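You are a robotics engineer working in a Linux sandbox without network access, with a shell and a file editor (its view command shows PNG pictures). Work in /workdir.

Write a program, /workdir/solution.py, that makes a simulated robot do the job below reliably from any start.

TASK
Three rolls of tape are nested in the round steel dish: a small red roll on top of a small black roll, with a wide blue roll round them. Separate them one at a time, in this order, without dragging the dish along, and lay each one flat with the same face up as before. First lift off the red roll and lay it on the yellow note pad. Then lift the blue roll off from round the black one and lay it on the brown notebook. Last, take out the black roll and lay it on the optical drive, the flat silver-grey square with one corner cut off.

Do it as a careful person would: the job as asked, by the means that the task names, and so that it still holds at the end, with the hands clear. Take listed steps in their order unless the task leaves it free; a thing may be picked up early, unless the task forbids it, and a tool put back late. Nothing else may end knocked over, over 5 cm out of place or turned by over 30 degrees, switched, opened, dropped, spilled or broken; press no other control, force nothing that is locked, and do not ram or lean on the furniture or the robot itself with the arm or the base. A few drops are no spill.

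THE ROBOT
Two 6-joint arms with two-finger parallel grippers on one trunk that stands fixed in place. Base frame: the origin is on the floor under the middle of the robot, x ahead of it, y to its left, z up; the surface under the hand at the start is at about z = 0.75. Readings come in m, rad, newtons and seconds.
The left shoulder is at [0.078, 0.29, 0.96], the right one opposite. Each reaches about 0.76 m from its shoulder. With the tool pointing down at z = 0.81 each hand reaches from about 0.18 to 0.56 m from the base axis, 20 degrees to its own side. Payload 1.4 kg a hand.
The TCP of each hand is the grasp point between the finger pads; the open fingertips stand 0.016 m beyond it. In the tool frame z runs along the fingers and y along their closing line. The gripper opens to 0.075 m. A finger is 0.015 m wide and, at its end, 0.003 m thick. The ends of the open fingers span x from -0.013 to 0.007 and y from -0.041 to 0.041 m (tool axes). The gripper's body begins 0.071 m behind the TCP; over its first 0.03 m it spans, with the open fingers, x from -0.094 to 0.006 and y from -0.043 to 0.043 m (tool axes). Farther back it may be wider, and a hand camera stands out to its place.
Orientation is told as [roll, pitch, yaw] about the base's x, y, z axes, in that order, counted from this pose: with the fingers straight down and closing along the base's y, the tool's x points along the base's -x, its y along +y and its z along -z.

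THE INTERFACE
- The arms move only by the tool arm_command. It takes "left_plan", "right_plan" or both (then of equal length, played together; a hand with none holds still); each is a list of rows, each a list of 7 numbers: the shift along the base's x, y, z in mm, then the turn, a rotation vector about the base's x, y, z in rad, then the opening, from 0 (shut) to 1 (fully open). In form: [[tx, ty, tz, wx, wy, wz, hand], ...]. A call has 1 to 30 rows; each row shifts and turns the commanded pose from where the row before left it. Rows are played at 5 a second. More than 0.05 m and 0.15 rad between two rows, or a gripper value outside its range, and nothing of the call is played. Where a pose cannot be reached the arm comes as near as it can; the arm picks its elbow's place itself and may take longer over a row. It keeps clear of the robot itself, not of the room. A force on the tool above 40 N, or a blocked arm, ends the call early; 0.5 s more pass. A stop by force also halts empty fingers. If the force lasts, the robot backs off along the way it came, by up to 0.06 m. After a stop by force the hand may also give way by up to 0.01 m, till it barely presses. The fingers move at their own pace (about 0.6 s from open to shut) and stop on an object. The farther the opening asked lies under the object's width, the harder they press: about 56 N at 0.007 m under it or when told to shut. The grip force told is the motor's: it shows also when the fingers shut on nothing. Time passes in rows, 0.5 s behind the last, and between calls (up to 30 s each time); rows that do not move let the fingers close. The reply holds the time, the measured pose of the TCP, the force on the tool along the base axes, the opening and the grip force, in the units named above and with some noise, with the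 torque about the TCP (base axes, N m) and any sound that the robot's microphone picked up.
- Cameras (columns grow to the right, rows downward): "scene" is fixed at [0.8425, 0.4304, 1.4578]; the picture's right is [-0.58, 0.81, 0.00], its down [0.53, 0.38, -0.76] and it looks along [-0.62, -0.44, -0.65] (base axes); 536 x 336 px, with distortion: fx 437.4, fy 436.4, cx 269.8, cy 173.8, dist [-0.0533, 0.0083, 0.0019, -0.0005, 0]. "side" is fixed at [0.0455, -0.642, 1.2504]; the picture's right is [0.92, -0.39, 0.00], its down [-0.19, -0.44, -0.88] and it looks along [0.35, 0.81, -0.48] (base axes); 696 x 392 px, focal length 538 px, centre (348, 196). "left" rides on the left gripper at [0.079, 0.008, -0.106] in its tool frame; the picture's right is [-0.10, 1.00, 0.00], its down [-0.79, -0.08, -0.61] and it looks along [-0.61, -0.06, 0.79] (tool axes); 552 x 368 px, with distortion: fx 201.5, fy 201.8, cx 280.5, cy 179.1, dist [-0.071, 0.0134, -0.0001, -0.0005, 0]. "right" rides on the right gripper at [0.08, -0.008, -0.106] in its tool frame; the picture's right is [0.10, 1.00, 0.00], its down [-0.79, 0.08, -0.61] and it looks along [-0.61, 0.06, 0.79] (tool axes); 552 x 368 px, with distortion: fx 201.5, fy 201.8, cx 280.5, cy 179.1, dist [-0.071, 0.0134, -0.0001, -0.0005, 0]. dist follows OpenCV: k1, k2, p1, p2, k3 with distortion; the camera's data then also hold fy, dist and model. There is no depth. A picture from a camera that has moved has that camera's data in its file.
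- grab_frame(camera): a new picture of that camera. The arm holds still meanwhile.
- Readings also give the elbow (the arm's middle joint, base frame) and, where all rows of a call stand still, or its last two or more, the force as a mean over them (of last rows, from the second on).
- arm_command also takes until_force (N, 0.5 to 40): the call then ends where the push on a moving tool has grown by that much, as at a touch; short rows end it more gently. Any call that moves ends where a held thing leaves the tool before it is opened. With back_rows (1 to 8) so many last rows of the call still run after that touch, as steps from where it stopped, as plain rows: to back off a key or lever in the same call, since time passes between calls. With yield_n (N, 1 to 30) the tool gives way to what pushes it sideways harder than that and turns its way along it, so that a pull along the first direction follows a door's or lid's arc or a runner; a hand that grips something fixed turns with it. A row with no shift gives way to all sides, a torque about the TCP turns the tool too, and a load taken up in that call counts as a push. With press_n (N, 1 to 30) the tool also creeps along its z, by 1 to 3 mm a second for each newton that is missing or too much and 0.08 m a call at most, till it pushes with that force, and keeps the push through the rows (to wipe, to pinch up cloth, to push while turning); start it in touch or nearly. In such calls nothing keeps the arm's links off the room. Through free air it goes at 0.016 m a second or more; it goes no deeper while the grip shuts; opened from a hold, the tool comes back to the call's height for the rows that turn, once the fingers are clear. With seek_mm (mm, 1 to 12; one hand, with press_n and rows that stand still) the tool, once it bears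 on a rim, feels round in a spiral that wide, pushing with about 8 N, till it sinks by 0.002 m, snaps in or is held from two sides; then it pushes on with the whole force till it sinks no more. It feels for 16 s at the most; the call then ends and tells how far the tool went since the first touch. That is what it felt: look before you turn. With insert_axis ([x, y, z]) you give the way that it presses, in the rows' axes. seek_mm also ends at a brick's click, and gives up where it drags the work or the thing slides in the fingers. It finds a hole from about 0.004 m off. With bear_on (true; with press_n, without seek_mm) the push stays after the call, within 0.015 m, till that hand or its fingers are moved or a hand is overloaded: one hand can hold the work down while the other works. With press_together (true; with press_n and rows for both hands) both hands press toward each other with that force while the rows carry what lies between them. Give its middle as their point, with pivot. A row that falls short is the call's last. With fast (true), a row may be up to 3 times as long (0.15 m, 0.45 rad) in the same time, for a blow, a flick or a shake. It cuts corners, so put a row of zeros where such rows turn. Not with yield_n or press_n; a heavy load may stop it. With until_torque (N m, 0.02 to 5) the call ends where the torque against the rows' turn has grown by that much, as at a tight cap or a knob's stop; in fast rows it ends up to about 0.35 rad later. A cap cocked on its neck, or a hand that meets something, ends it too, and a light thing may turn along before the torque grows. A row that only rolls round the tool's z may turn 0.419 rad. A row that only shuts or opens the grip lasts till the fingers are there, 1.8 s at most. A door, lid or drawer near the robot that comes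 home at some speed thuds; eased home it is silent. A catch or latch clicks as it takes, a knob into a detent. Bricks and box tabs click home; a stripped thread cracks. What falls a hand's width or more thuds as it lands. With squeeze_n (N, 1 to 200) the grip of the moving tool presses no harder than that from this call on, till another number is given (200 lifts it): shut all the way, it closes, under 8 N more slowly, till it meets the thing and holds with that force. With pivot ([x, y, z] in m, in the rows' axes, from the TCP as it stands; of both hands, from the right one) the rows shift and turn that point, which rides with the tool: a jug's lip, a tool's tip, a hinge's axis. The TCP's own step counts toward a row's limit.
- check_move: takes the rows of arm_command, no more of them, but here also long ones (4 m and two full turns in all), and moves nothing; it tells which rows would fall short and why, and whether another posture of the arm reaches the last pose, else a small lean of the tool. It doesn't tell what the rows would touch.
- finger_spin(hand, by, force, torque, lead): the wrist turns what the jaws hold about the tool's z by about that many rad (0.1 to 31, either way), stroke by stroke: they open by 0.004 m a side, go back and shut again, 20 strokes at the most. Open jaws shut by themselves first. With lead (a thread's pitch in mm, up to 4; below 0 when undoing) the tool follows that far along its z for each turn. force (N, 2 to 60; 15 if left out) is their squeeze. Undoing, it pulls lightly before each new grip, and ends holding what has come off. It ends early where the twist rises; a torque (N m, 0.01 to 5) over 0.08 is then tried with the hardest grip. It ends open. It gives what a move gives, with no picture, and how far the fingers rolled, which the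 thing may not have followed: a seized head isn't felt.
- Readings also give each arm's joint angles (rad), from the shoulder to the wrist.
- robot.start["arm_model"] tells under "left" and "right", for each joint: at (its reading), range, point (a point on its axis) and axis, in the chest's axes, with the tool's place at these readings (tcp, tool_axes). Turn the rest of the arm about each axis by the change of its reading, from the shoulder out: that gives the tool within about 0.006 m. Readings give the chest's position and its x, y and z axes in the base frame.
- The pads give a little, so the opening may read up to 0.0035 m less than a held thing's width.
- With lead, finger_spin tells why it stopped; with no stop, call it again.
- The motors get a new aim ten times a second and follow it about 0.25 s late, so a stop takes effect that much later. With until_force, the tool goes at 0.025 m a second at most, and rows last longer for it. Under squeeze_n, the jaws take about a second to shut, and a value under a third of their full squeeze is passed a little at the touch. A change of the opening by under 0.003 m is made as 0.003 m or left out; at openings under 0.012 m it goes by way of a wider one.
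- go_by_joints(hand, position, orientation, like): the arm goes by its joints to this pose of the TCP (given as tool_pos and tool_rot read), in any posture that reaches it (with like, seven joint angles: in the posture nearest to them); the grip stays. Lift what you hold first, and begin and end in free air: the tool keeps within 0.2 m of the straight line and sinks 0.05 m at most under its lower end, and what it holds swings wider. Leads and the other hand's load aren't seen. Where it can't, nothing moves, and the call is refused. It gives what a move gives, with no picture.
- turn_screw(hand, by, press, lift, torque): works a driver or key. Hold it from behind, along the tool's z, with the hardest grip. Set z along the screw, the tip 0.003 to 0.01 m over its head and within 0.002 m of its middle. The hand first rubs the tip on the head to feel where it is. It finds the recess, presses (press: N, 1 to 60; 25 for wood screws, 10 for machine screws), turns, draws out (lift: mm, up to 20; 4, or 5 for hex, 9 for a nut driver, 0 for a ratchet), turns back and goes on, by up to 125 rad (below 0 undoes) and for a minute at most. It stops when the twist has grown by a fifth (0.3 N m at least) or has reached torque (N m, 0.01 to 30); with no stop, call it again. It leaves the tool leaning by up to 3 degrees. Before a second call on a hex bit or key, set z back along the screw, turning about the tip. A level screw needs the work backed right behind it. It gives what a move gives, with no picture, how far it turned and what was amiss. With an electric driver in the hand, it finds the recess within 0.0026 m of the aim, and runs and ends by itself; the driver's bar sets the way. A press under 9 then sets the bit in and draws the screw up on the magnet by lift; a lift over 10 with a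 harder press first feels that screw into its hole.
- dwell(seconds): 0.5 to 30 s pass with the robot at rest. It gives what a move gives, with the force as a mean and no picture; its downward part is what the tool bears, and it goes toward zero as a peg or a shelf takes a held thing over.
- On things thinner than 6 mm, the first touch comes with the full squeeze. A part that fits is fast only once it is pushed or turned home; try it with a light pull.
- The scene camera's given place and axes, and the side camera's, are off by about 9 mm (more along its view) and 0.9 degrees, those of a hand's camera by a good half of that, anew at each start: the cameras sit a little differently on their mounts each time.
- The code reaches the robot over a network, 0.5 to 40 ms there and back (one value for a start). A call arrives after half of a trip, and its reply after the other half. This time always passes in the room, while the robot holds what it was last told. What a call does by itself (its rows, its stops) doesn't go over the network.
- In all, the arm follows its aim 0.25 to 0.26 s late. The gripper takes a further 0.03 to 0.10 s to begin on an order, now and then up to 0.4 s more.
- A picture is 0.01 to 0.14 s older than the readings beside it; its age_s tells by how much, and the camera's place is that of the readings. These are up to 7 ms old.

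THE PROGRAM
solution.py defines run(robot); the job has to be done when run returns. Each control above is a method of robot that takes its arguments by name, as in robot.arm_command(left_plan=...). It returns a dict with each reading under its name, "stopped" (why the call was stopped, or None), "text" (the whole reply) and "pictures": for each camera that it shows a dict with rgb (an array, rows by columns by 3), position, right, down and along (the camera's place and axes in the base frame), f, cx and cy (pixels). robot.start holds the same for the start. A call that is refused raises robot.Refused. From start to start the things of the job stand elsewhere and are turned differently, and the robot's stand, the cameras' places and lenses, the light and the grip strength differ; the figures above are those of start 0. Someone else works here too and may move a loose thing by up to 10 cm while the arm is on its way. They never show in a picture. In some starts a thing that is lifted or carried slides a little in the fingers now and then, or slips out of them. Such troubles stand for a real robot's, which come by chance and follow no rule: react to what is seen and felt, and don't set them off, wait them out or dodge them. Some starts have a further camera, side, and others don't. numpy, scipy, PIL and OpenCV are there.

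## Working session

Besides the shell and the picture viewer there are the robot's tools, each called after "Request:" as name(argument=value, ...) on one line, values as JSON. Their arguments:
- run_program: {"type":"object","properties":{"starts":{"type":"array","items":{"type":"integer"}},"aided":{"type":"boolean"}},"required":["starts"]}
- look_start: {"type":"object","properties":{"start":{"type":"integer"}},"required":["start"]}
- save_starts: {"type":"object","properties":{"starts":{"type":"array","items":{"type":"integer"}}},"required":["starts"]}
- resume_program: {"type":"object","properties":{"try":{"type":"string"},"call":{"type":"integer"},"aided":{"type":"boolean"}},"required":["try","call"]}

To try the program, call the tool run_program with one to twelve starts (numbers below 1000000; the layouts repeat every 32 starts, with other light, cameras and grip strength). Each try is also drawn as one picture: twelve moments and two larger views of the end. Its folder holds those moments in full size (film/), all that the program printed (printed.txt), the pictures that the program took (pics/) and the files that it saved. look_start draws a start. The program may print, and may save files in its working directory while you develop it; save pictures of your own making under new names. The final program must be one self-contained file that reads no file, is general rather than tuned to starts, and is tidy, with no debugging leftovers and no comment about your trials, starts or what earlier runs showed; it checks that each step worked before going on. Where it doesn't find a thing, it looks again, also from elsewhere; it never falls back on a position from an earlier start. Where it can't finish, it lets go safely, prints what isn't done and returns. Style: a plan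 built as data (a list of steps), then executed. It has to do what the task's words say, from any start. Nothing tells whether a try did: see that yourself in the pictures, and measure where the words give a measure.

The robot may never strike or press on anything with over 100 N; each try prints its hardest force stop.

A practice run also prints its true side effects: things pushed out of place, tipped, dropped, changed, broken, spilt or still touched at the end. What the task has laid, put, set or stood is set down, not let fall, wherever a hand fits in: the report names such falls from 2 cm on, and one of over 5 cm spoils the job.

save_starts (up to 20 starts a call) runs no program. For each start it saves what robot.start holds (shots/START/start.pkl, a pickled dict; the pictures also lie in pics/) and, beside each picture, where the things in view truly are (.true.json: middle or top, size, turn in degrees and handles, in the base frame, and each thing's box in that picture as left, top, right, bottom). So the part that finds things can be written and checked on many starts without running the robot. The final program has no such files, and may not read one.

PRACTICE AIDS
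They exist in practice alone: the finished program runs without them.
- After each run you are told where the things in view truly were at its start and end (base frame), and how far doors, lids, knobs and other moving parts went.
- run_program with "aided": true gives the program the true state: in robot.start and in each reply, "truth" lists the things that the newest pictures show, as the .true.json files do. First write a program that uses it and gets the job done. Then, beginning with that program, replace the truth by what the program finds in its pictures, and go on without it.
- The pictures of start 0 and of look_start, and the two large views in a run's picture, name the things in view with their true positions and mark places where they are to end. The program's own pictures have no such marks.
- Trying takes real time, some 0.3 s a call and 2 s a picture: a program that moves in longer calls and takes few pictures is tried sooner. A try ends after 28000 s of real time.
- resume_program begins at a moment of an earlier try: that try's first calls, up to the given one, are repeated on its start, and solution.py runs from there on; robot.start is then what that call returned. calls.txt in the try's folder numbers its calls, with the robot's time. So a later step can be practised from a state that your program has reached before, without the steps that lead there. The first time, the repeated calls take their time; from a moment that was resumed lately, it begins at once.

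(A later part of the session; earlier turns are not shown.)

```bash
cd /workdir && cat src/e_hand.py src/f_world.py
```

```text
# ---------------------------------------------------------------- arms and hands

# A finger in the tool frame: how thick it is along z, and where its far edge runs (mm).
FINGER_FRONT = 6.0
FINGER_THICKNESS = ((-70, -50, -10.5, 14), (23.5, 23.0, 7.1, 2.85))
FINGER_FAR_EDGE = ((-70, -35, -15, 0, 8, 14), (-90, -49.6, -32.4, -19.7, -11.0, -2.4))
FINGER_RECESS = ((-35, 14), (2.3, -0.16))
FINGER_APEX = (5.0, 1.5, 16.0)
MOUNT_DOUBT = spread_of(0.006, 0.006, 0.4, 0.4)
FIRST_DOUBT = np.diag([0.007, 0.04, 0.04]) ** 2
DOUBT_PER_LOOK, DOUBT_PER_METRE = np.array([0.0005, 0.003, 0.003]), np.array([0.012, 0.07, 0.07])
DRIFT_PER_LOOK, DRIFT_PER_METRE = 0.003, 0.04
ELBOW, LEAST_BEND = 2, 0.72
JOINT_LAG = np.array([0.003, 0.008, 0.007, 0.005, 0.0035, 0.004])


def finger_edges(width, side, z):
    """Points at these heights on a finger's outer front edge, inner front edge and far edge (m)."""
    z = np.asarray(z, float)
    front = np.full_like(z, FINGER_FRONT)
    edges = [(front, np.interp(z, *FINGER_THICKNESS)), (front, 0 * z),
             (np.interp(z, *FINGER_FAR_EDGE), np.interp(z, *FINGER_RECESS))]
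    return np.array([np.c_[x, side * (500 * width + y), z] for x, y in edges]) / 1000


def finger_outline(width):
    brighter, parts = np.full(3, -1 / 3), []
    for side in (-1, 1):
        outer = finger_edges(width, side, np.linspace(14, -48, 32))[0]
        far = finger_edges(width, side, np.linspace(14, -32, 20))[2]
        apex = np.tile(np.add(FINGER_APEX, [0, 500 * width, 0]) * [1, side, 1] / 1000, (4, 1))
        parts += [(outer, unit(np.gradient(outer, axis=0)), (0, side, 0), brighter),
                  (far, unit(np.gradient(far, axis=0)), (0, -side, 0), brighter),
                  (apex, (0, 1, 0), UP, brighter)]
    return Outline.join(parts)


def tool_pose(position, heading, lean):
    """The tool facing this heading, its fingers leaning that far forward from straight down."""
    return pose(position, turn(UP * heading) @ turn([0, -lean, 0]) @ FINGERS_DOWN)


class Linkage:
    """The joints of one arm: which poses they reach, with the elbow kept bent, and how they move the tool."""

    def __init__(self, model, chest):
        self.moving = np.flatnonzero(np.linalg.norm(model["axis"], axis=1) > 0.5)
        self.at, self.range = np.array(model["at"])[self.moving], np.array(model["range"])[self.moving]
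        self.range[ELBOW, 0] = LEAST_BEND
        self.points = carry(chest, model["point"])[self.moving]
        self.axes = unit(np.array(model["axis"])[self.moving] @ chest[:3, :3].T)
        self.tool = chest @ pose(model["tcp"], np.transpose(model["tool_axes"]))
        self.foot = self.points[0] * [1, 1, 0]

    def outward(self, points):
        return unit(points * [1, 1, 0] - self.foot)

    def bearing(self, point):
        return np.arctan2(point[1] - self.foot[1], point[0] - self.foot[0])

    def forward(self, angles):
        """Tool positions, rotations and Jacobians for rows of joint angles."""
        rotation, shift = np.tile(np.eye(3), (len(angles), 1, 1)), np.zeros((len(angles), 3))
        hinges = []
        for axis, point, change in zip(self.axes, self.points, (angles - self.at).T):
            hinges.append((rotation @ axis, rotation @ point + shift))
            rotation = rotation @ Rotation.from_rotvec(np.outer(change, axis)).as_matrix()
            shift = hinges[-1][1] - rotation @ point
        position = rotation @ self.tool[:3, 3] + shift
        jacobian = np.stack([np.c_[np.cross(axis, position - point), axis] for axis, point in hinges], -1)
        return position, rotation @ self.tool[:3, :3], jacobian

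    def reaches(self, positions, rotations):
        """Which of these poses the arm reaches with its joints clear of their ends."""
        weights = np.repeat([1.0, 0.2], 3)
        angles = np.tile(self.at, (len(positions), 1))
        for _ in range(25):
            position, rotation, jacobian = self.forward(angles)
            miss = weights * np.c_[positions - position, turn_vector(rotations @ rotation.transpose(0, 2, 1))]
            scaled = weights[:, None] * jacobian
            transposed = scaled.transpose(0, 2, 1)
            step = np.linalg.solve(transposed @ scaled + 1e-4 * np.eye(6), transposed @ miss[..., None])[..., 0]
            step /= np.maximum(1, np.abs(step).max(1, keepdims=True) / 0.35)
            angles = np.clip(angles + step, self.range[:, 0] + 0.06, self.range[:, 1] - 0.06)
        return np.linalg.norm(miss, axis=1) < 0.0005


class Hand:
    """One arm with its gripper and camera.

    The tool truly lies some millimetres and degrees from its readings. The pictures correct that:
    lift is added to the read height, skew turns the read orientation, and doubt holds the variances
    that are left in the height and the two tilts.
    """

    def __init__(self, robot, name):
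        start = robot.start
        self.robot, self.name = robot, name
        self.linkage = Linkage(start["arm_model"][name], pose(start["chest position"], np.transpose(start["chest axes"])))
        self.take_readings(start)
        self.aim, self.opening = self.read, FULL_OPENING
        self.lift, self.skew, self.doubt = 0.0, np.eye(3), FIRST_DOUBT
        self.aligned_at = self.read
        self.picture = start["pictures"][name]
        self.given_mount = self.mount = inverse(self.read) @ View(self.picture).pose
        self.mount_agreement = 0.0

    def take_readings(self, reply):
        rotation = Rotation.from_euler("xyz", reply[f"{self.name}_tool_rot"]).as_matrix()
        self.read = pose(reply[f"{self.name}_tool_pos"], rotation @ FINGERS_DOWN)
        self.angles = np.array(reply[f"{self.name}_joint angles"])[self.linkage.moving]
        self.width = reply[f"{self.name}_width"]

    @property
    def tool(self):
        return pose(self.read[:3, 3] + self.lift * UP, self.skew @ self.read[:3, :3])

    def as_read(self, goal):
        return pose(goal[:3, 3] - self.lift * UP, self.skew.T @ goal[:3, :3])

    def reaches(self, goals, spare=0.006):
        """Which of these tool poses are in reach, with some way to spare."""
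        positions = goals[:, :3, 3] + spare * self.linkage.outward(goals[:, :3, 3])
        return self.linkage.reaches(positions, self.skew.T @ goals[:, :3, :3])

    def drawn_in(self, goal):
        """The goal, drawn toward the arm's foot as far as it takes to reach it."""
        goals = np.tile(goal, (40, 1, 1))
        goals[:, :3, 3] -= np.outer(np.arange(40) * 0.004, self.linkage.outward(goal[:3, 3]))
        return goals[self.reaches(goals, spare=0.003).argmax()]

    def play(self, aims):
        """Send the arm through these commanded poses and let it come to rest."""
        aims = aims + aims[-1:] * 2
        for first in range(0, len(aims), 30):
            chunk, grip = aims[first:first + 30], self.opening / FULL_OPENING
            steps = [difference(aim, last) for aim, last in zip(chunk, [self.aim] + chunk)]
            rows = [[*(step[:3] * 1000).tolist(), *step[3:].tolist(), float(grip)] for step in steps]
            try:
                reply = self.robot.arm_command(**{f"{self.name}_plan": rows})
            except self.robot.Refused as refusal:
                raise Setback(f"a move of the {self.name} arm was refused: {refusal}") from refusal
            self.take_readings(reply)
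            cut_short = reply["stopped"] or "out of reach" in reply["text"]
            self.aim = self.read if cut_short else chunk[-1]
            if reply["stopped"]:
                raise Setback(f"the {self.name} arm stopped: {reply['stopped']}")
            if cut_short:
                return

    def sweep(self, aim, pace):
        """Go to a commanded pose along an arc about the arm's foot, starting and ending gently."""
        def coordinates(frame):
            radius = np.linalg.norm(frame[:2, 3] - self.linkage.foot[:2])
            angles = Rotation.from_matrix(frame[:3, :3] @ FINGERS_DOWN).as_euler("xyz")
            return np.r_[radius, self.linkage.bearing(frame[:3, 3]), frame[2, 3], angles]

        start = coordinates(self.aim)
        change = coordinates(aim) - start
        length = np.linalg.norm(change[:3] * [1, start[0] + max(change[0], 0), 1])
        count = int(np.ceil(1.3 * max(length / pace, np.abs(change[3:]).sum() / 0.13, 1e-6)))
        time = np.arange(1, count + 1) / count
        progress = 0.4 * time + 0.6 * time ** 2 * (3 - 2 * time)
        aims = [pose(self.linkage.foot + [radius * np.cos(bearing), radius * np.sin(bearing), z],
                     Rotation.from_euler("xyz", angles).as_matrix() @ FINGERS_DOWN)
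                for radius, bearing, z, *angles in start + np.outer(progress, change)]
        self.play(aims)

    def move(self, goal, pace):
        """Go to a true tool pose; on a short way, lead each joint that has to move by the lag of its friction."""
        target = self.as_read(goal)
        if np.linalg.norm(difference(target, self.read)[:3]) < 0.09:
            jacobian = self.linkage.forward(self.angles[None])[2][0]
            to_joints = np.linalg.solve(jacobian.T @ jacobian + 1e-5 * np.eye(6), jacobian.T)
            needed = to_joints @ difference(target, self.read)
            lag = np.clip(to_joints @ difference(self.aim, self.read), -3 * JOINT_LAG, 3 * JOINT_LAG)
            lead = np.sign(needed) * np.maximum(JOINT_LAG, lag * np.sign(needed))
            target = nudged(target, jacobian @ np.where(np.abs(needed) > 0.001, lead, lag))
        self.sweep(target, pace)

    def settle(self, goal, tolerance, pace):
        """Go to a true tool pose and correct until the readings are within the tolerance."""
        for _ in range(4):
            self.move(goal, pace)
            if np.linalg.norm(goal[:3, 3] - self.tool[:3, 3]) < tolerance:
                return

    def rise_to(self, level, pace):
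        if level > self.tool[2, 3] + 0.002:
            self.move(self.drawn_in(shifted(self.tool, (level - self.tool[2, 3]) * UP)), pace)

    def set_opening(self, opening):
        self.opening = opening
        self.play([self.aim])

    def pause(self):
        self.take_readings(self.robot.dwell(seconds=0.5))

    def take_picture(self):
        self.picture = self.robot.grab_frame(camera=self.name)["pictures"][self.name]
        return View(self.picture)

    def last_view(self):
        """The last picture, placed where the camera is now, with the hand's own parts marked."""
        view = View(self.picture)
        view.pose = self.tool @ self.mount
        for side, part in product((-1, 1), ((16, 14, 0, -10), (-10, -50, -70))):
            view.cover(carry(self.tool, finger_edges(self.width, side, part).reshape(-1, 3)))
        view.cover(carry(self.tool, list(product((-0.094, 0.008), (-0.062, 0.062), (-0.064, -0.11)))))
        return view

    def look(self):
        self.read = self.take_picture().pose @ inverse(self.given_mount)
        return self.last_view()

    def leverage(self, frame):
        """How a thing seems to move when the tool is shifted and turned about the TCP."""
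        matrix = np.eye(6)
        matrix[:3, 3:] = np.cross(np.eye(3), frame[:3, 3] - self.tool[:3, 3]).T
        return matrix

    def uncertainty(self):
        """The covariance of the tool's pose, grown with the way since it was last aligned."""
        change = difference(self.read, self.aligned_at)
        way = min(np.linalg.norm(change[:3]) + 0.1 * np.linalg.norm(change[3:]), 0.3)
        covariance = spread_of(DRIFT_PER_LOOK + way * DRIFT_PER_METRE, 0, 0, 0)
        covariance[2:5, 2:5] = self.doubt + np.diag((DOUBT_PER_LOOK + way * DOUBT_PER_METRE) ** 2)
        return covariance

    def expect(self, frame, sideways, heading_degrees):
        """How far from this pose a flat thing may seem to lie that is itself unsure by so much."""
        leverage = self.leverage(frame)
        return leverage @ (self.uncertainty() + spread_of(sideways, 0, 0, heading_degrees)) @ leverage.T

    def correction(self, frame, level):
        """The further lift and skew with which a thing seen at this pose lies flat at the level."""
        skew = turn_onto(frame[:3, 2], UP)
        return level - self.tool[2, 3] - skew[2] @ (frame[:3, 3] - self.tool[:3, 3]), skew

    def may_lie_flat(self, frame, level):
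        lift, skew = self.correction(frame, level)
        bounds = 3 * np.sqrt(np.diag(self.uncertainty())[2:5]) + [0.003, 0.03, 0.03]
        return np.all(np.abs([lift, *turn_vector(skew)[:2]]) < bounds)

    def align(self, match, level):
        """Correct the tool's pose by a thing that lies flat at this level, and return the thing's true pose."""
        back = np.linalg.inv(self.leverage(match.pose))
        self.doubt, self.aligned_at = (back @ match.covariance @ back.T)[2:5, 2:5], self.read
        seen = inverse(self.tool) @ match.pose
        lift, skew = self.correction(match.pose, level)
        self.lift, self.skew = self.lift + lift, skew @ self.skew
        return self.tool @ seen

    def calibrate(self):
        """Find where the camera truly sits, from the outline of the fingers; tell if it fits well."""
        sights = []
        for opening in (0.045, FULL_OPENING):
            self.set_opening(opening)
            view = self.take_picture()
            view.pose = self.given_mount = inverse(self.read) @ view.pose
            sights.append((view, finger_outline(self.width)))
        guesses = [pose(self.given_mount[:3, :3] @ [right, down, 0])
                   for down, right in product(np.linspace(-0.012, 0.012, 5), np.linspace(-0.009, 0.009, 4))]
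        best = max((fit_outline(sights, guess, pose(), MOUNT_DOUBT, (9, 7, 5, 3, 2, 1.5), 120) for guess in guesses),
                   key=lambda match: match.agreement)
        if best.agreement > self.mount_agreement:
            self.mount, self.mount_agreement = inverse(best.pose) @ self.given_mount, best.agreement
        note("calib", self.name, best.agreement, difference(self.mount, self.given_mount) * 1000)
        return best.agreement > 0.8


# ---------------------------------------------------------------- where things lie

TOP_DOWN = (RED, BLACK, BLUE, DISH, PAD, NOTEBOOK, DRIVE)
ANY_WAY = spread_of(0.015, 0.015, 15, 1)
ARM_ERROR = 0.05
DOUBT_PER_THING = np.diag([0.0015, 0.008, 0.008]) ** 2


class World:
    """Where each thing was last seen.

    A loose roll may lie at any height and tilt; for each, the matches of its last picture are kept,
    because one picture leaves it open which way it tilts.
    """

    def __init__(self):
        self.poses, self.loose = {}, {}

    def centre(self, thing):
        return self.poses[thing][:3, 3]

    def level(self, thing):
        return self.centre(thing)[2] if thing in self.poses else FIRST_LEVELS[thing]

    def lies_on(self, roll, support):
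        seat = inverse(self.poses[support]) @ self.poses[roll]
        flat = seat[2, 2] > np.cos(np.radians(6)) and abs(seat[2, 3] - roll.height) < 0.005
        return flat and np.hypot(*seat[:2, 3]) < support.leeway

    def clearance(self, points, but=()):
        """How far each row of points keeps from the things."""
        return np.min([thing.distance(carry(inverse(frame), points)).min(-1)
                       for thing, frame in self.poses.items() if thing not in but], 0)

    def scan(self, view, thing):
        """Search the whole table in the picture of a fixed camera; tell if the thing was found."""
        level = TABLE + thing.height if thing in self.loose else self.level(thing)
        covariance = ANY_WAY if thing in self.loose else spread_of(0.02, 0.001, 0.1, 15)
        match = best_of(convincing([match_from(view, thing, guess, covariance)
                                    for guess in flat_guesses(view, thing, level, WORK_AREA)], agreement=0.4))
        show(view, thing, match)
        if match:
            self.poses[thing] = pose(np.r_[match.pose[:2, 3], level], match.pose[:3, :3])
        return match is not None

    def past_others(self, view, thing):
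        """The view with those parts of other round things marked that rise above this thing's face."""
        view, level = deepcopy(view), self.level(thing)
        for other, frame in self.poses.items():
            encloses = isinstance(thing, Roll) and other.radius > thing.radius
            if isinstance(other, RoundThing) and other is not thing and not encloses and frame[2, 3] > level + 0.002:
                view.cover(np.maximum(carry(frame, other.corners), [-np.inf, -np.inf, level]))
        return view

    def shows_nearby(self, view, thing):
        if thing not in self.poses or apart(self.poses[thing], view.pose) > 0.33:
            return False
        pixels = view.project(carry(self.poses[thing], thing.outline.points))
        return sample(self.past_others(view, thing).free, pixels).mean() > 0.25

    def near_match(self, hand, view, thing, seen, colours=0.3):
        """A flat thing about where it was."""
        known = self.poses[thing]
        covariance = hand.expect(known, 0, 3)
        guesses = [known] + [shifted(known, shift) for shift in 0.011 * round_directions(6)]
        matches = convincing([match_from(view, thing, guess, covariance, known) for guess in guesses], seen, 0.5, colours)
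        return best_of(match for match in matches if hand.may_lie_flat(match.pose, known[2, 3]))

    def far_match(self, hand, view, thing, area):
        """A flat thing plainly seen anywhere in the area."""
        level = self.level(thing)
        matches = convincing([match_from(view, thing, guess, hand.expect(guess, 0.02, 15))
                              for guess in flat_guesses(view, thing, level, area)], 0.45, 0.55)
        return best_of(match for match in matches if hand.may_lie_flat(match.pose, level))

    def sight_flat(self, hand, view, thing, match, settled=frozenset()):
        """Align the hand by a flat thing and note its pose. A small shift is the arm's error and holds for
        all that is not settled yet; a large one takes along what lies in, on or under the thing."""
        show(view, thing, match)
        if match is None:
            return False
        frame, known = hand.align(match, self.level(thing)), self.poses.get(thing)
        for other in self.poses.keys() - settled if known is not None else ():
            if apart(frame, known) < ARM_ERROR or apart(self.poses[other], known) < 0.03:
                self.poses[other] = shifted(self.poses[other], (frame - known)[:3, 3])
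        self.poses[thing] = frame
        report(hand, thing, frame)
        return True

    def sight_loose(self, hand, view, roll, area):
        """Note a loose roll's likeliest pose; tell if this picture and the one before agree on it."""
        def fits(guesses):
            return convincing([match_from(view, roll, guess, ANY_WAY) for guess in guesses], seen=0.4)

        def seen_before(match):
            return any(apart(match.pose, old) < 0.02 and match.pose[:3, 2] @ old[:3, 2] > 0.985 for old in earlier)

        earlier = [match.pose for match in self.loose[roll]]
        confirmed = list(filter(seen_before, fits(earlier)))
        if confirmed or area is not None:
            self.loose[roll] = distinct(confirmed or fits(tilted_guesses(view, roll, area)))
        if self.loose[roll]:
            self.poses[roll] = self.loose[roll][0].pose
        show(view, roll, best_of(self.loose[roll]))
        note("    loose", len(earlier), len(confirmed), [(np.round(m.worth, 2).item(), np.round(m.pose[:3, 2], 2).tolist()) for m in self.loose[roll]])
        report(hand, roll, self.poses.get(roll, np.eye(4)))
        return bool(confirmed)

    def track(self, hand, view, thing):
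        """See a thing again from close by, where little of it may show and a roll's face may shine."""
        if thing in self.loose:
            return self.sight_loose(hand, view, thing, None)
        colours = -1 if isinstance(thing, Roll) else 0.3
        return self.sight_flat(hand, view, thing, self.near_match(hand, self.past_others(view, thing), thing, 0.1, colours))

    def search(self, hand, view, sought, place):
        """Look for the sought thing round this place, and for the others that are in view; return those found."""
        found = set()
        for thing in TOP_DOWN:
            view.pose = hand.tool @ hand.mount
            if thing is not sought and not self.shows_nearby(view, thing):
                continue
            hand.doubt = hand.doubt + DOUBT_PER_THING
            area = around(place if thing is sought else self.centre(thing))
            if thing in self.loose:
                seen = thing is sought and self.sight_loose(hand, view, thing, area)
            else:
                clear = self.past_others(view, thing)
                near = self.near_match(hand, clear, thing, 0.2) if thing in self.poses else None
                far = self.far_match(hand, clear, thing, area) if thing is sought or isinstance(thing, RoundThing) else None
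                moved = far and (not near or far.worth > 1.15 * near.worth)
                seen = self.sight_flat(hand, clear, thing, far if moved else near, found)
            if seen:
                found.add(thing)
        return found
```

```bash
cd /workdir && cat src/g_grips.py src/h_job.py
```

```text
# ---------------------------------------------------------------- choosing grips and places

PINCH = np.array([-0.001, 0.0, 0.010])
TIP_CORNERS = np.array([[0.005, 0.0, 0.016], [-0.002, 0.0, 0.016]])
CAMERA_BOX = np.array(list(product((0.056, 0.085, 0.112), (-0.034, 0, 0.034), (-0.086, -0.14))))
GRIP_DEPTH = {RED: 0.012, BLUE: 0.015, BLACK: 0.014}
LEAN_COSTS = {15: 0, 20: 1, 7: 1.5, 25: 2, 30: 3, 0: 3, 35: 5, 40: 8, 45: 13}
SWINGS = np.radians(np.arange(-90, 91, 15))
CARRY_LEVEL = FIRST_LEVELS[DISH] + 0.014
LOOK_LEVEL, LOOK_LEAN = TABLE + 0.13, np.radians(15)
NEAREST_X = 0.3
DETOUR_COST = 40


@dataclass
class Grip:
    """A way to take a roll: across the whole of it (side 0), or by its wall at one side."""
    hand: Hand
    roll: Roll
    side: int
    lean: float
    depth: float
    heading: float = 0.0

    @property
    def width(self):
        return self.roll.radius - self.roll.hole if self.side else 2 * self.roll.radius

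    @property
    def opening(self):
        return self.width + 0.0045 if self.side else FULL_OPENING

    @property
    def release_opening(self):
        return self.width + min(0.016, self.roll.hole / 2) if self.side else FULL_OPENING

    @property
    def hold(self):
        """The tool's pose in the roll's frame."""
        rotation = tool_pose((0, 0, 0), 0, self.lean)[:3, :3]
        wall, lowest = (self.roll.hole + self.roll.radius) / 2, (TIP_CORNERS @ rotation.T)[:, 2].min()
        return pose([-(rotation @ PINCH)[0], self.side * wall, -lowest - self.depth], rotation)

    def tool_at(self, frame, height=0.0):
        return lying(frame[:3, 3] + height * frame[:3, 2], self.heading, frame[:3, 2]) @ self.hold


def cheapest(hand, goals, costs, spare, lifts=(0.0, 0.04)):
    """The index and cost of the cheapest goal that the hand reaches and can rise from; the cost may be infinite."""
    order = np.argsort(costs)[:np.isfinite(costs).sum()]
    for chunk in np.split(order, range(40, len(order), 160)) if len(order) else ():
        reached = hand.reaches(np.concatenate([shifted(goals[chunk], lift * UP) for lift in lifts]), spare)
        reached = reached.reshape(len(lifts), -1).all(0)
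        if reached.any():
            return chunk[reached.argmax()], costs[chunk[reached.argmax()]]
    return 0, np.inf


def crowding(world, goals, opening, wanted):
    """One for each millimetre that the hand at these goals lacks of the wanted room."""
    fingers = [finger_edges(opening, side, (16, 8, 0, -10, -25, -50, -70)).reshape(-1, 3) for side in (-1, 1)]
    points = carry_each(goals, np.vstack(fingers + [CAMERA_BOX]))
    room = np.minimum(world.clearance(points), points[..., 2].min(1) - TABLE)
    return np.where(room > -0.005, 1000 * np.maximum(0, wanted - room), np.inf)


def choose_seat(world, grip, hold, places, costs, spare):
    """The best pose of the held roll on one of these places, and its cost."""
    seats = np.array([lying(place + grip.roll.height * UP, grip.hand.linkage.bearing(place) + swing)
                      for place in places for swing in SWINGS])
    room = world.clearance(carry_each(shifted(seats, 0.004 * UP), grip.roll.corners), but=[grip.roll])
    costs = np.add.outer(costs, np.abs(SWINGS)).ravel() + 2000 * np.maximum(0, 0.003 - room)
    costs += crowding(world, seats @ hold, grip.release_opening, 0.004)
    index, cost = cheapest(grip.hand, seats @ hold, costs, spare)
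    return seats[index], cost


def seat_on(world, grip, hold, support, spare):
    """The held roll's pose on the support, as near to the middle as reach and room allow, and its cost."""
    distances = np.arange(0.004, 0.75 * support.leeway, 0.004)
    ways = round_directions(6) @ turn(UP * grip.hand.linkage.bearing(world.centre(support))).T
    offsets = np.vstack([np.zeros(3), *np.multiply.outer(distances, ways)])
    return choose_seat(world, grip, hold, world.centre(support) + offsets, np.linalg.norm(offsets, axis=1) / 0.0025, spare)


def seat_aside(world, grip, hold, overview, near):
    """The held roll's pose on a bare part of the table, near this place."""
    places = np.array(list(product(np.arange(NEAREST_X + 0.05, 0.56, 0.03), np.arange(-0.5, 0.51, 0.03), [TABLE])))
    discs = places[:, None] + np.vstack([size * round_directions(24) for size in np.linspace(0, grip.roll.radius + 0.035, 6)])
    clutter = sample(overview.rgb, overview.project(discs)).std(1).mean(1)
    crowded = np.maximum(0, -world.clearance(discs))
    costs = np.linalg.norm(places - near, axis=1) / 0.02 + clutter / 2 + 4000 * crowded
    return choose_seat(world, grip, hold, places, costs, 0.01)[0]


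def choose_grip(world, hands, roll, support, failures):
    """The grip that suits both the roll and its support best; tool poses that have failed count against it."""
    frame, best, least = world.poses[roll], None, np.inf
    sides = (0, -1, 1) if 2 * roll.radius < FULL_OPENING else (-1, 1)
    for shallower, lean, side, hand in product((0, 0.004), LEAN_COSTS, sides, hands):
        grip = Grip(hand, roll, side, np.radians(lean), GRIP_DEPTH[roll] - shallower)
        cost = (LEAN_COSTS[lean] + shallower / 0.001 + 6 * (side != 0 and 0 in sides)
                + np.linalg.norm(frame[:2, 3] - hand.linkage.foot[:2]) / 0.2)
        if cost >= least:
            continue
        turned = [replace(grip, heading=hand.linkage.bearing(frame[:3, 3]) + swing) for swing in SWINGS]
        goals = np.array([option.tool_at(frame) for option in turned])
        costs = cost + 2 * np.abs(SWINGS) + np.max([crowding(world, shifted(goals, height * frame[:3, 2]), grip.opening, 0.002)
                                                    for height in (0, 0.01, 0.02, 0.035)], 0)
        for failure in failures:
            costs += 5 * (np.abs(goals - failure)[:, :3] < [0.3, 0.3, 0.3, 0.02]).all((1, 2))
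        index, cost = cheapest(hand, goals, np.where(costs < least, costs, np.inf), 0.008)
        if cost < least:
            cost += min(seat_on(world, grip, grip.hold, support, 0.01)[1], DETOUR_COST)
        if cost < least:
            best, least = turned[index], cost
    if best is None:
        raise Setback(f"no hand gets at the {roll.name}")
    note("grip", roll.name, best.hand.name, "side", best.side, "lean", np.degrees(best.lean), "swing", np.degrees(best.heading - best.hand.linkage.bearing(frame[:3, 3])), "depth", best.depth, "cost", least)
    return best


def choose_viewpoint(hand, view, stance, place, radius, elsewhere):
    """The tool pose that shows most of a ring round the place; stance is the pose right over the place."""
    heading = hand.linkage.bearing(place)
    offsets = np.array(list(product(np.arange(-0.28, 0.05, 0.04), np.arange(-0.16, 0.17, 0.04), [0]))) @ turn(UP * heading).T
    spots = np.array([lying(place * [1, 1, 0] + offset, heading + swing) for offset in offsets for swing in (-0.4, 0, 0.4)])
    goals = spots @ stance
    ring = carry_each(hand.tool @ np.linalg.inv(goals), place + radius * round_directions(36))
    shares = sample(cv2.erode(view.free, np.ones((15, 15))), view.project(ring)).mean(1)
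    ways = np.linalg.norm(goals[:, :3, 3] - hand.tool[:3, 3], axis=1)
    costs = (2 * np.linalg.norm(spots[:, :2, 3] - place[:2], axis=1) + 0.5 * ways - shares
             + np.tile([0.03, 0, 0.03], len(offsets)) + 2 * (spots[:, 0, 3] < NEAREST_X) + elsewhere * (ways < 0.07))
    index, cost = cheapest(hand, goals, costs, 0.006, lifts=(0.0,))
    return goals[index] if np.isfinite(cost) else hand.tool


# ---------------------------------------------------------------- the job

NEARBY = np.array([[0, 0, 0], [-0.08, 0, 0], [0, 0.1, 0], [0, -0.1, 0], [0.08, 0, 0]])
IN_HAND = spread_of(0.01, 0.01, 6, 5)
EMPTY_WIDTH = 0.004


class Job:
    """The hands, what is known of the things, and the roll being carried: its grip and its pose in the tool frame."""

    def __init__(self, robot):
        self.robot, self.world = robot, World()
        self.hands = [Hand(robot, name) for name in ("left", "right")]
        self.hand = self.grip = self.held = self.overview = None
        self.dropped, self.failures, self.times_lost = False, [], dict.fromkeys(TOP_DOWN, 0)

    # Getting about

    def park(self, hand, heading_degrees=120):
        side = np.sign(hand.linkage.foot[1])
        hand.rise_to(LOOK_LEVEL - 0.01, pace=0.03)
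        hand.move(tool_pose([0.13, side * 0.57, TABLE + 0.21], side * np.radians(heading_degrees), 0), pace=0.045)

    def use(self, hand):
        """Work with this hand, or with none, and have the other out of the way."""
        if self.hand not in (None, hand):
            self.park(self.hand)
        self.hand = hand

    def regain(self):
        """Feel whether a roll is in the hand, and rise clear of the things."""
        if self.hand is None:
            return
        self.hand.pause()
        if self.grip and self.hand.width < EMPTY_WIDTH:
            self.let_go(dropped=True)
        if self.grip:
            self.lift()
        else:
            self.hand.rise_to(min(self.hand.tool[2, 3] + 0.025, LOOK_LEVEL - 0.04), pace=0.01)
            self.hand.rise_to(LOOK_LEVEL - 0.04, pace=0.025)
            self.hand.opening = FULL_OPENING

    # Looking

    def held_pose(self):
        return self.hand.tool @ self.held

    def look(self):
        """A picture from the hand; a carried roll is measured in it and marked as being in the way."""
        view = self.hand.look()
        if self.grip:
            self.measure_held(view)
            view.cover(carry(self.held_pose(), self.grip.roll.corners))
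        return view

    def measure_held(self, view):
        roll, tool = self.grip.roll, self.hand.tool
        matches = convincing([match_from(view, roll, self.held_pose(), IN_HAND)], 0.3, 0.65, -1)
        if not matches:
            slides = [pose([along, 0, out] + PINCH, turn([0, twist, 0])) @ pose(-PINCH) for along, out, twist
                      in product((-0.008, 0, 0.008), (-0.003, 0.004, 0.011), (-0.4, -0.2, 0, 0.2, 0.4))]
            matches = convincing([match_from(view, roll, tool @ slide @ self.held, IN_HAND) for slide in slides], 0.3, 0.5, -1)
        match = best_of(matches)
        show(view, roll, match)
        if match is None:
            self.hand.pause()
        if self.hand.width < EMPTY_WIDTH:
            raise Setback(f"the {roll.name} has slipped out")
        if match:
            normal = match.pose[:3, 2]
            forward = unit(np.cross(tool[:3, 1], normal))
            self.held = inverse(tool) @ pose(match.pose[:3, 3], np.c_[forward, np.cross(normal, forward), normal])
        note("held", inverse(self.held)[:3, 3] * 1000, np.degrees(np.arcsin(inverse(self.held)[[0, 2], [2, 1]])), self.hand.width)

    def follow(self, thing, needed=True):
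        """See again a thing that the hand is closing in on; one that only hides from close by is trusted in the end."""
        if not self.world.track(self.hand, self.look(), thing) and needed and self.times_lost[thing] < 3:
            self.times_lost[thing] += 1
            raise Setback(f"the {thing.name} is not where it was")

    def inspect(self, thing, place, elsewhere=False):
        """Go where the place shows well and look for the thing there; return all that was found."""
        hand = self.hand
        view = hand.last_view()
        if self.grip:
            view.cover(carry(self.held_pose(), self.grip.roll.corners))
            stance = pose((CARRY_LEVEL + self.grip.roll.height) * UP) @ inverse(self.held)
            hand.move(choose_viewpoint(hand, view, stance, place, 0.85 * thing.radius, elsewhere), pace=0.025)
        else:
            stance = tool_pose(LOOK_LEVEL * UP, 0, LOOK_LEAN)
            hand.move(choose_viewpoint(hand, view, stance, place, 0.08, elsewhere), pace=0.045)
        return self.world.search(hand, self.look(), thing, place)

    def fixed_views(self):
        self.use(None)
        for camera in ("scene", "side"):
            if camera in self.robot.start["pictures"]:
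                yield View(self.robot.grab_frame(camera=camera)["pictures"][camera])

    def places_for(self, thing):
        """Where to look for a thing: round its last place, where a fixed camera shows it, then all over."""
        world = self.world
        for index, offset in enumerate(NEARBY if thing in world.poses else ()):
            yield world.centre(thing) + offset
            self.hand.doubt = FIRST_DOUBT
            if index and isinstance(thing, Roll):
                world.loose.setdefault(thing, [])
        if not self.grip:
            if any(world.scan(view, thing) for view in self.fixed_views()):
                yield from world.centre(thing) + NEARBY
            yield from np.array(list(product(np.linspace(-0.5, 0.5, 5), (0.36, 0.58), [world.level(thing)])))[:, [1, 0, 2]]

    def locate(self, thing, hand=None):
        """Find a thing with a hand's camera; return all that showed with it, or nothing."""
        for place in self.places_for(thing):
            if not self.grip:
                self.use(hand or min(self.hands, key=lambda other: abs(place[1] - other.linkage.foot[1]) - 0.3 * (other is self.hand)))
            if thing in self.world.loose:
                self.world.loose[thing] = []
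            found = self.inspect(thing, place)
            if thing not in found and self.world.loose.get(thing):
                found = self.inspect(thing, self.world.centre(thing), elsewhere=True)
            if thing in found:
                return found
        if not self.grip:
            raise Setback(f"the {thing.name} is nowhere to be seen")
        return set()

    # Handling

    def pick(self, roll, support):
        world = self.world
        grip = choose_grip(world, self.hands, roll, support, self.failures)
        if grip.hand is not self.hand:
            self.locate(roll, grip.hand)
            grip = choose_grip(world, [grip.hand], roll, support, self.failures)
        self.line_up(grip)
        self.failures.append(grip.tool_at(world.poses[roll]))
        self.reach_down(grip)
        self.close(grip)
        self.failures.clear()
        self.look()
        self.lift()

    def line_up(self, grip):
        """Bring the fingertips just over their places at the roll."""
        def over(height):
            return grip.tool_at(self.world.poses[grip.roll], grip.depth + height)

        hand, tolerance = self.hand, 0.0007 if grip.side else 0.0015
        hand.opening = grip.opening
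        hand.move(hand.drawn_in(shifted(over(0.025), 0.035 * UP)), pace=0.04)
        hand.move(over(0.025), pace=0.02)
        self.follow(grip.roll)
        for attempt in range(6):
            hand.settle(over(0.005), tolerance, pace=0.01)
            self.follow(grip.roll)
            miss = carry(inverse(over(0.005)), hand.tool[:3, 3])
            note("miss", miss * 1000)
            if np.all(np.abs(miss) < (1 + attempt / 5) * np.array([0.002, tolerance, 0.0025])):
                return
        raise Setback(f"the fingers do not line up with the {grip.roll.name}")

    def reach_down(self, grip):
        """Slide the fingers down beside the roll, and see that nothing holds them up."""
        def check(height):
            miss = carry(inverse(grip.tool_at(self.world.poses[grip.roll], height)), self.hand.tool[:3, 3])
            note("down", miss * 1000)
            if np.linalg.norm(miss) > 0.008:
                raise Setback(f"the fingers do not get down beside the {grip.roll.name}")

        self.hand.move(grip.tool_at(self.world.poses[grip.roll], 0.003), pace=0.006)
        check(0.003)
        self.hand.settle(grip.tool_at(self.world.poses[grip.roll]), 0.002, pace=0.004)
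        self.follow(grip.roll, needed=False)
        check(0.0)

    def close(self, grip):
        hand = self.hand
        self.grip, self.held = grip, inverse(hand.tool) @ self.world.poses.pop(grip.roll)
        self.world.loose.pop(grip.roll, None)
        hand.set_opening(0.0)
        hand.pause()
        note("shut", hand.width)
        if abs(hand.width - grip.width) > 0.005:
            self.let_go(dropped=True)
            hand.set_opening(grip.opening)
            raise Setback(f"the fingers did not shut on the {grip.roll.name} as they should")

    def lift(self):
        lowest = carry(self.held_pose(), self.grip.roll.corners)[:, 2].min()
        self.hand.rise_to(self.hand.tool[2, 3] + CARRY_LEVEL - lowest, pace=0.008)

    def let_go(self, dropped):
        """Note that the roll is out of the hand: lying where it was held, or loose somewhere near."""
        self.world.poses[self.grip.roll] = self.held_pose()
        if dropped:
            self.world.loose[self.grip.roll] = []
        self.grip, self.held, self.dropped = None, None, dropped

    def lay(self, support):
        """Lay the held roll on the support; where that cannot be done with this grip, lay it aside."""
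        world, roll = self.world, self.grip.roll
        found = self.locate(support)
        seat, cost = seat_on(world, self.grip, inverse(self.held), support, 0.004)
        if not found or not np.isfinite(cost):
            self.lay_aside(world.centre(support))
            return
        offset = shifted(seat, -world.centre(support))
        note("seat", offset[:3, 3] * 1000, cost)
        self.lower(lambda: shifted(offset, world.centre(support)), support)
        world.poses[roll] = lying(np.r_[world.centre(roll)[:2], world.level(support) + roll.height])

    def lay_aside(self, near):
        roll = self.grip.roll
        seat = seat_aside(self.world, self.grip, inverse(self.held), self.overview, near)
        note("aside", seat[:3, 3].round(3).tolist())
        self.lower(lambda: seat, None)
        self.world.poses[roll] = seat

    def lower(self, seat, support):
        """Bring the held roll down in stages, looking after each, then press it lightly on its seat and open."""
        def goal(height):
            return shifted(seat(), height * UP) @ inverse(self.held)

        def watch(needed):
            return self.follow(support, needed) if support else self.look()

        hand, grip = self.hand, self.grip
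        hand.move(hand.drawn_in(goal(CARRY_LEVEL + grip.roll.height - seat()[2, 3])), pace=0.025)
        watch(needed=True)
        for height in (0.022, 0.007):
            hand.settle(goal(height), 0.002, pace=0.012)
            watch(needed=height > 0.01)
        hand.move(goal(-0.003), pace=0.004)
        watch(needed=False)
        miss = (self.held_pose() - seat())[:3, 3]
        note("touch", miss * 1000)
        if np.hypot(*miss[:2]) > 0.009 or miss[2] > 0.006:
            raise Setback(f"the {grip.roll.name} did not come down on its place")
        self.let_go(dropped=False)
        hand.set_opening(grip.release_opening)

    # The steps of the plan; each tells whether its aim is seen to be met

    def prepare(self):
        for hand in self.hands:
            for heading_degrees in (120, 90, 150):
                self.park(hand, heading_degrees)
                if hand.calibrate():
                    break
        return True

    def survey(self):
        world, wanted = self.world, (RED, BLUE, PAD, NOTEBOOK, DRIVE)
        for view in self.fixed_views():
            self.overview = self.overview or view
            if all([thing in world.poses or world.scan(view, thing) for thing in wanted]):
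                break
        for thing in wanted:
            if thing not in world.poses:
                self.locate(thing)
        for thing in (BLACK, DISH):
            world.poses[thing] = lying(np.r_[world.centre(BLUE)[:2], FIRST_LEVELS[thing]])
        return True

    def transfer(self, roll, support):
        """A roll that fell is taken up again wherever it lies, so that it ends up set down."""
        if not self.grip:
            laid = self.world.lies_on(roll, support) and not self.dropped
            if not laid and not self.dropped:
                self.locate(support)
            if support not in self.locate(roll) and laid:
                self.locate(support)
            note("on", roll.name, (inverse(self.world.poses[support]) @ self.world.poses[roll])[:3, 3] * 1000)
            if laid and self.world.lies_on(roll, support):
                return True
            self.pick(roll, support)
        self.lay(support)
        return False

    def withdraw(self):
        if self.grip:
            self.lay_aside(self.held_pose()[:3, 3])
            return False
        self.use(None)
        return True


# ---------------------------------------------------------------- the plan

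@dataclass(frozen=True)
class Step:
    aim: str
    action: object
    things: tuple = ()


PLAN = [
    Step("clear the view and check the hand cameras", Job.prepare),
    Step("find the rolls and their places", Job.survey),
    Step("lay the red roll on the yellow note pad", Job.transfer, (RED, PAD)),
    Step("lay the blue roll on the brown notebook", Job.transfer, (BLUE, NOTEBOOK)),
    Step("lay the black roll on the optical drive", Job.transfer, (BLACK, DRIVE)),
    Step("see that the blue roll still lies on the notebook", Job.transfer, (BLUE, NOTEBOOK)),
    Step("see that the red roll still lies on the note pad", Job.transfer, (RED, PAD)),
]
LAST_STEP = Step("let go and draw the hands clear", Job.withdraw)
ATTEMPTS = 10


def carry_out(job, step):
    for _ in range(ATTEMPTS):
        try:
            job.regain()
            if step.action(job, *step.things):
                return True
        except Setback as setback:
            print(f"Setback in '{step.aim}': {setback}")
            note("SETBACK", setback)
    return False


def run(robot):
    job, undone = Job(robot), list(PLAN)
    while undone and carry_out(job, undone[0]):
        undone.pop(0)
    if not carry_out(job, LAST_STEP):
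        undone.append(LAST_STEP)
    for step in undone:
        print(f"Not done: {step.aim}")
```

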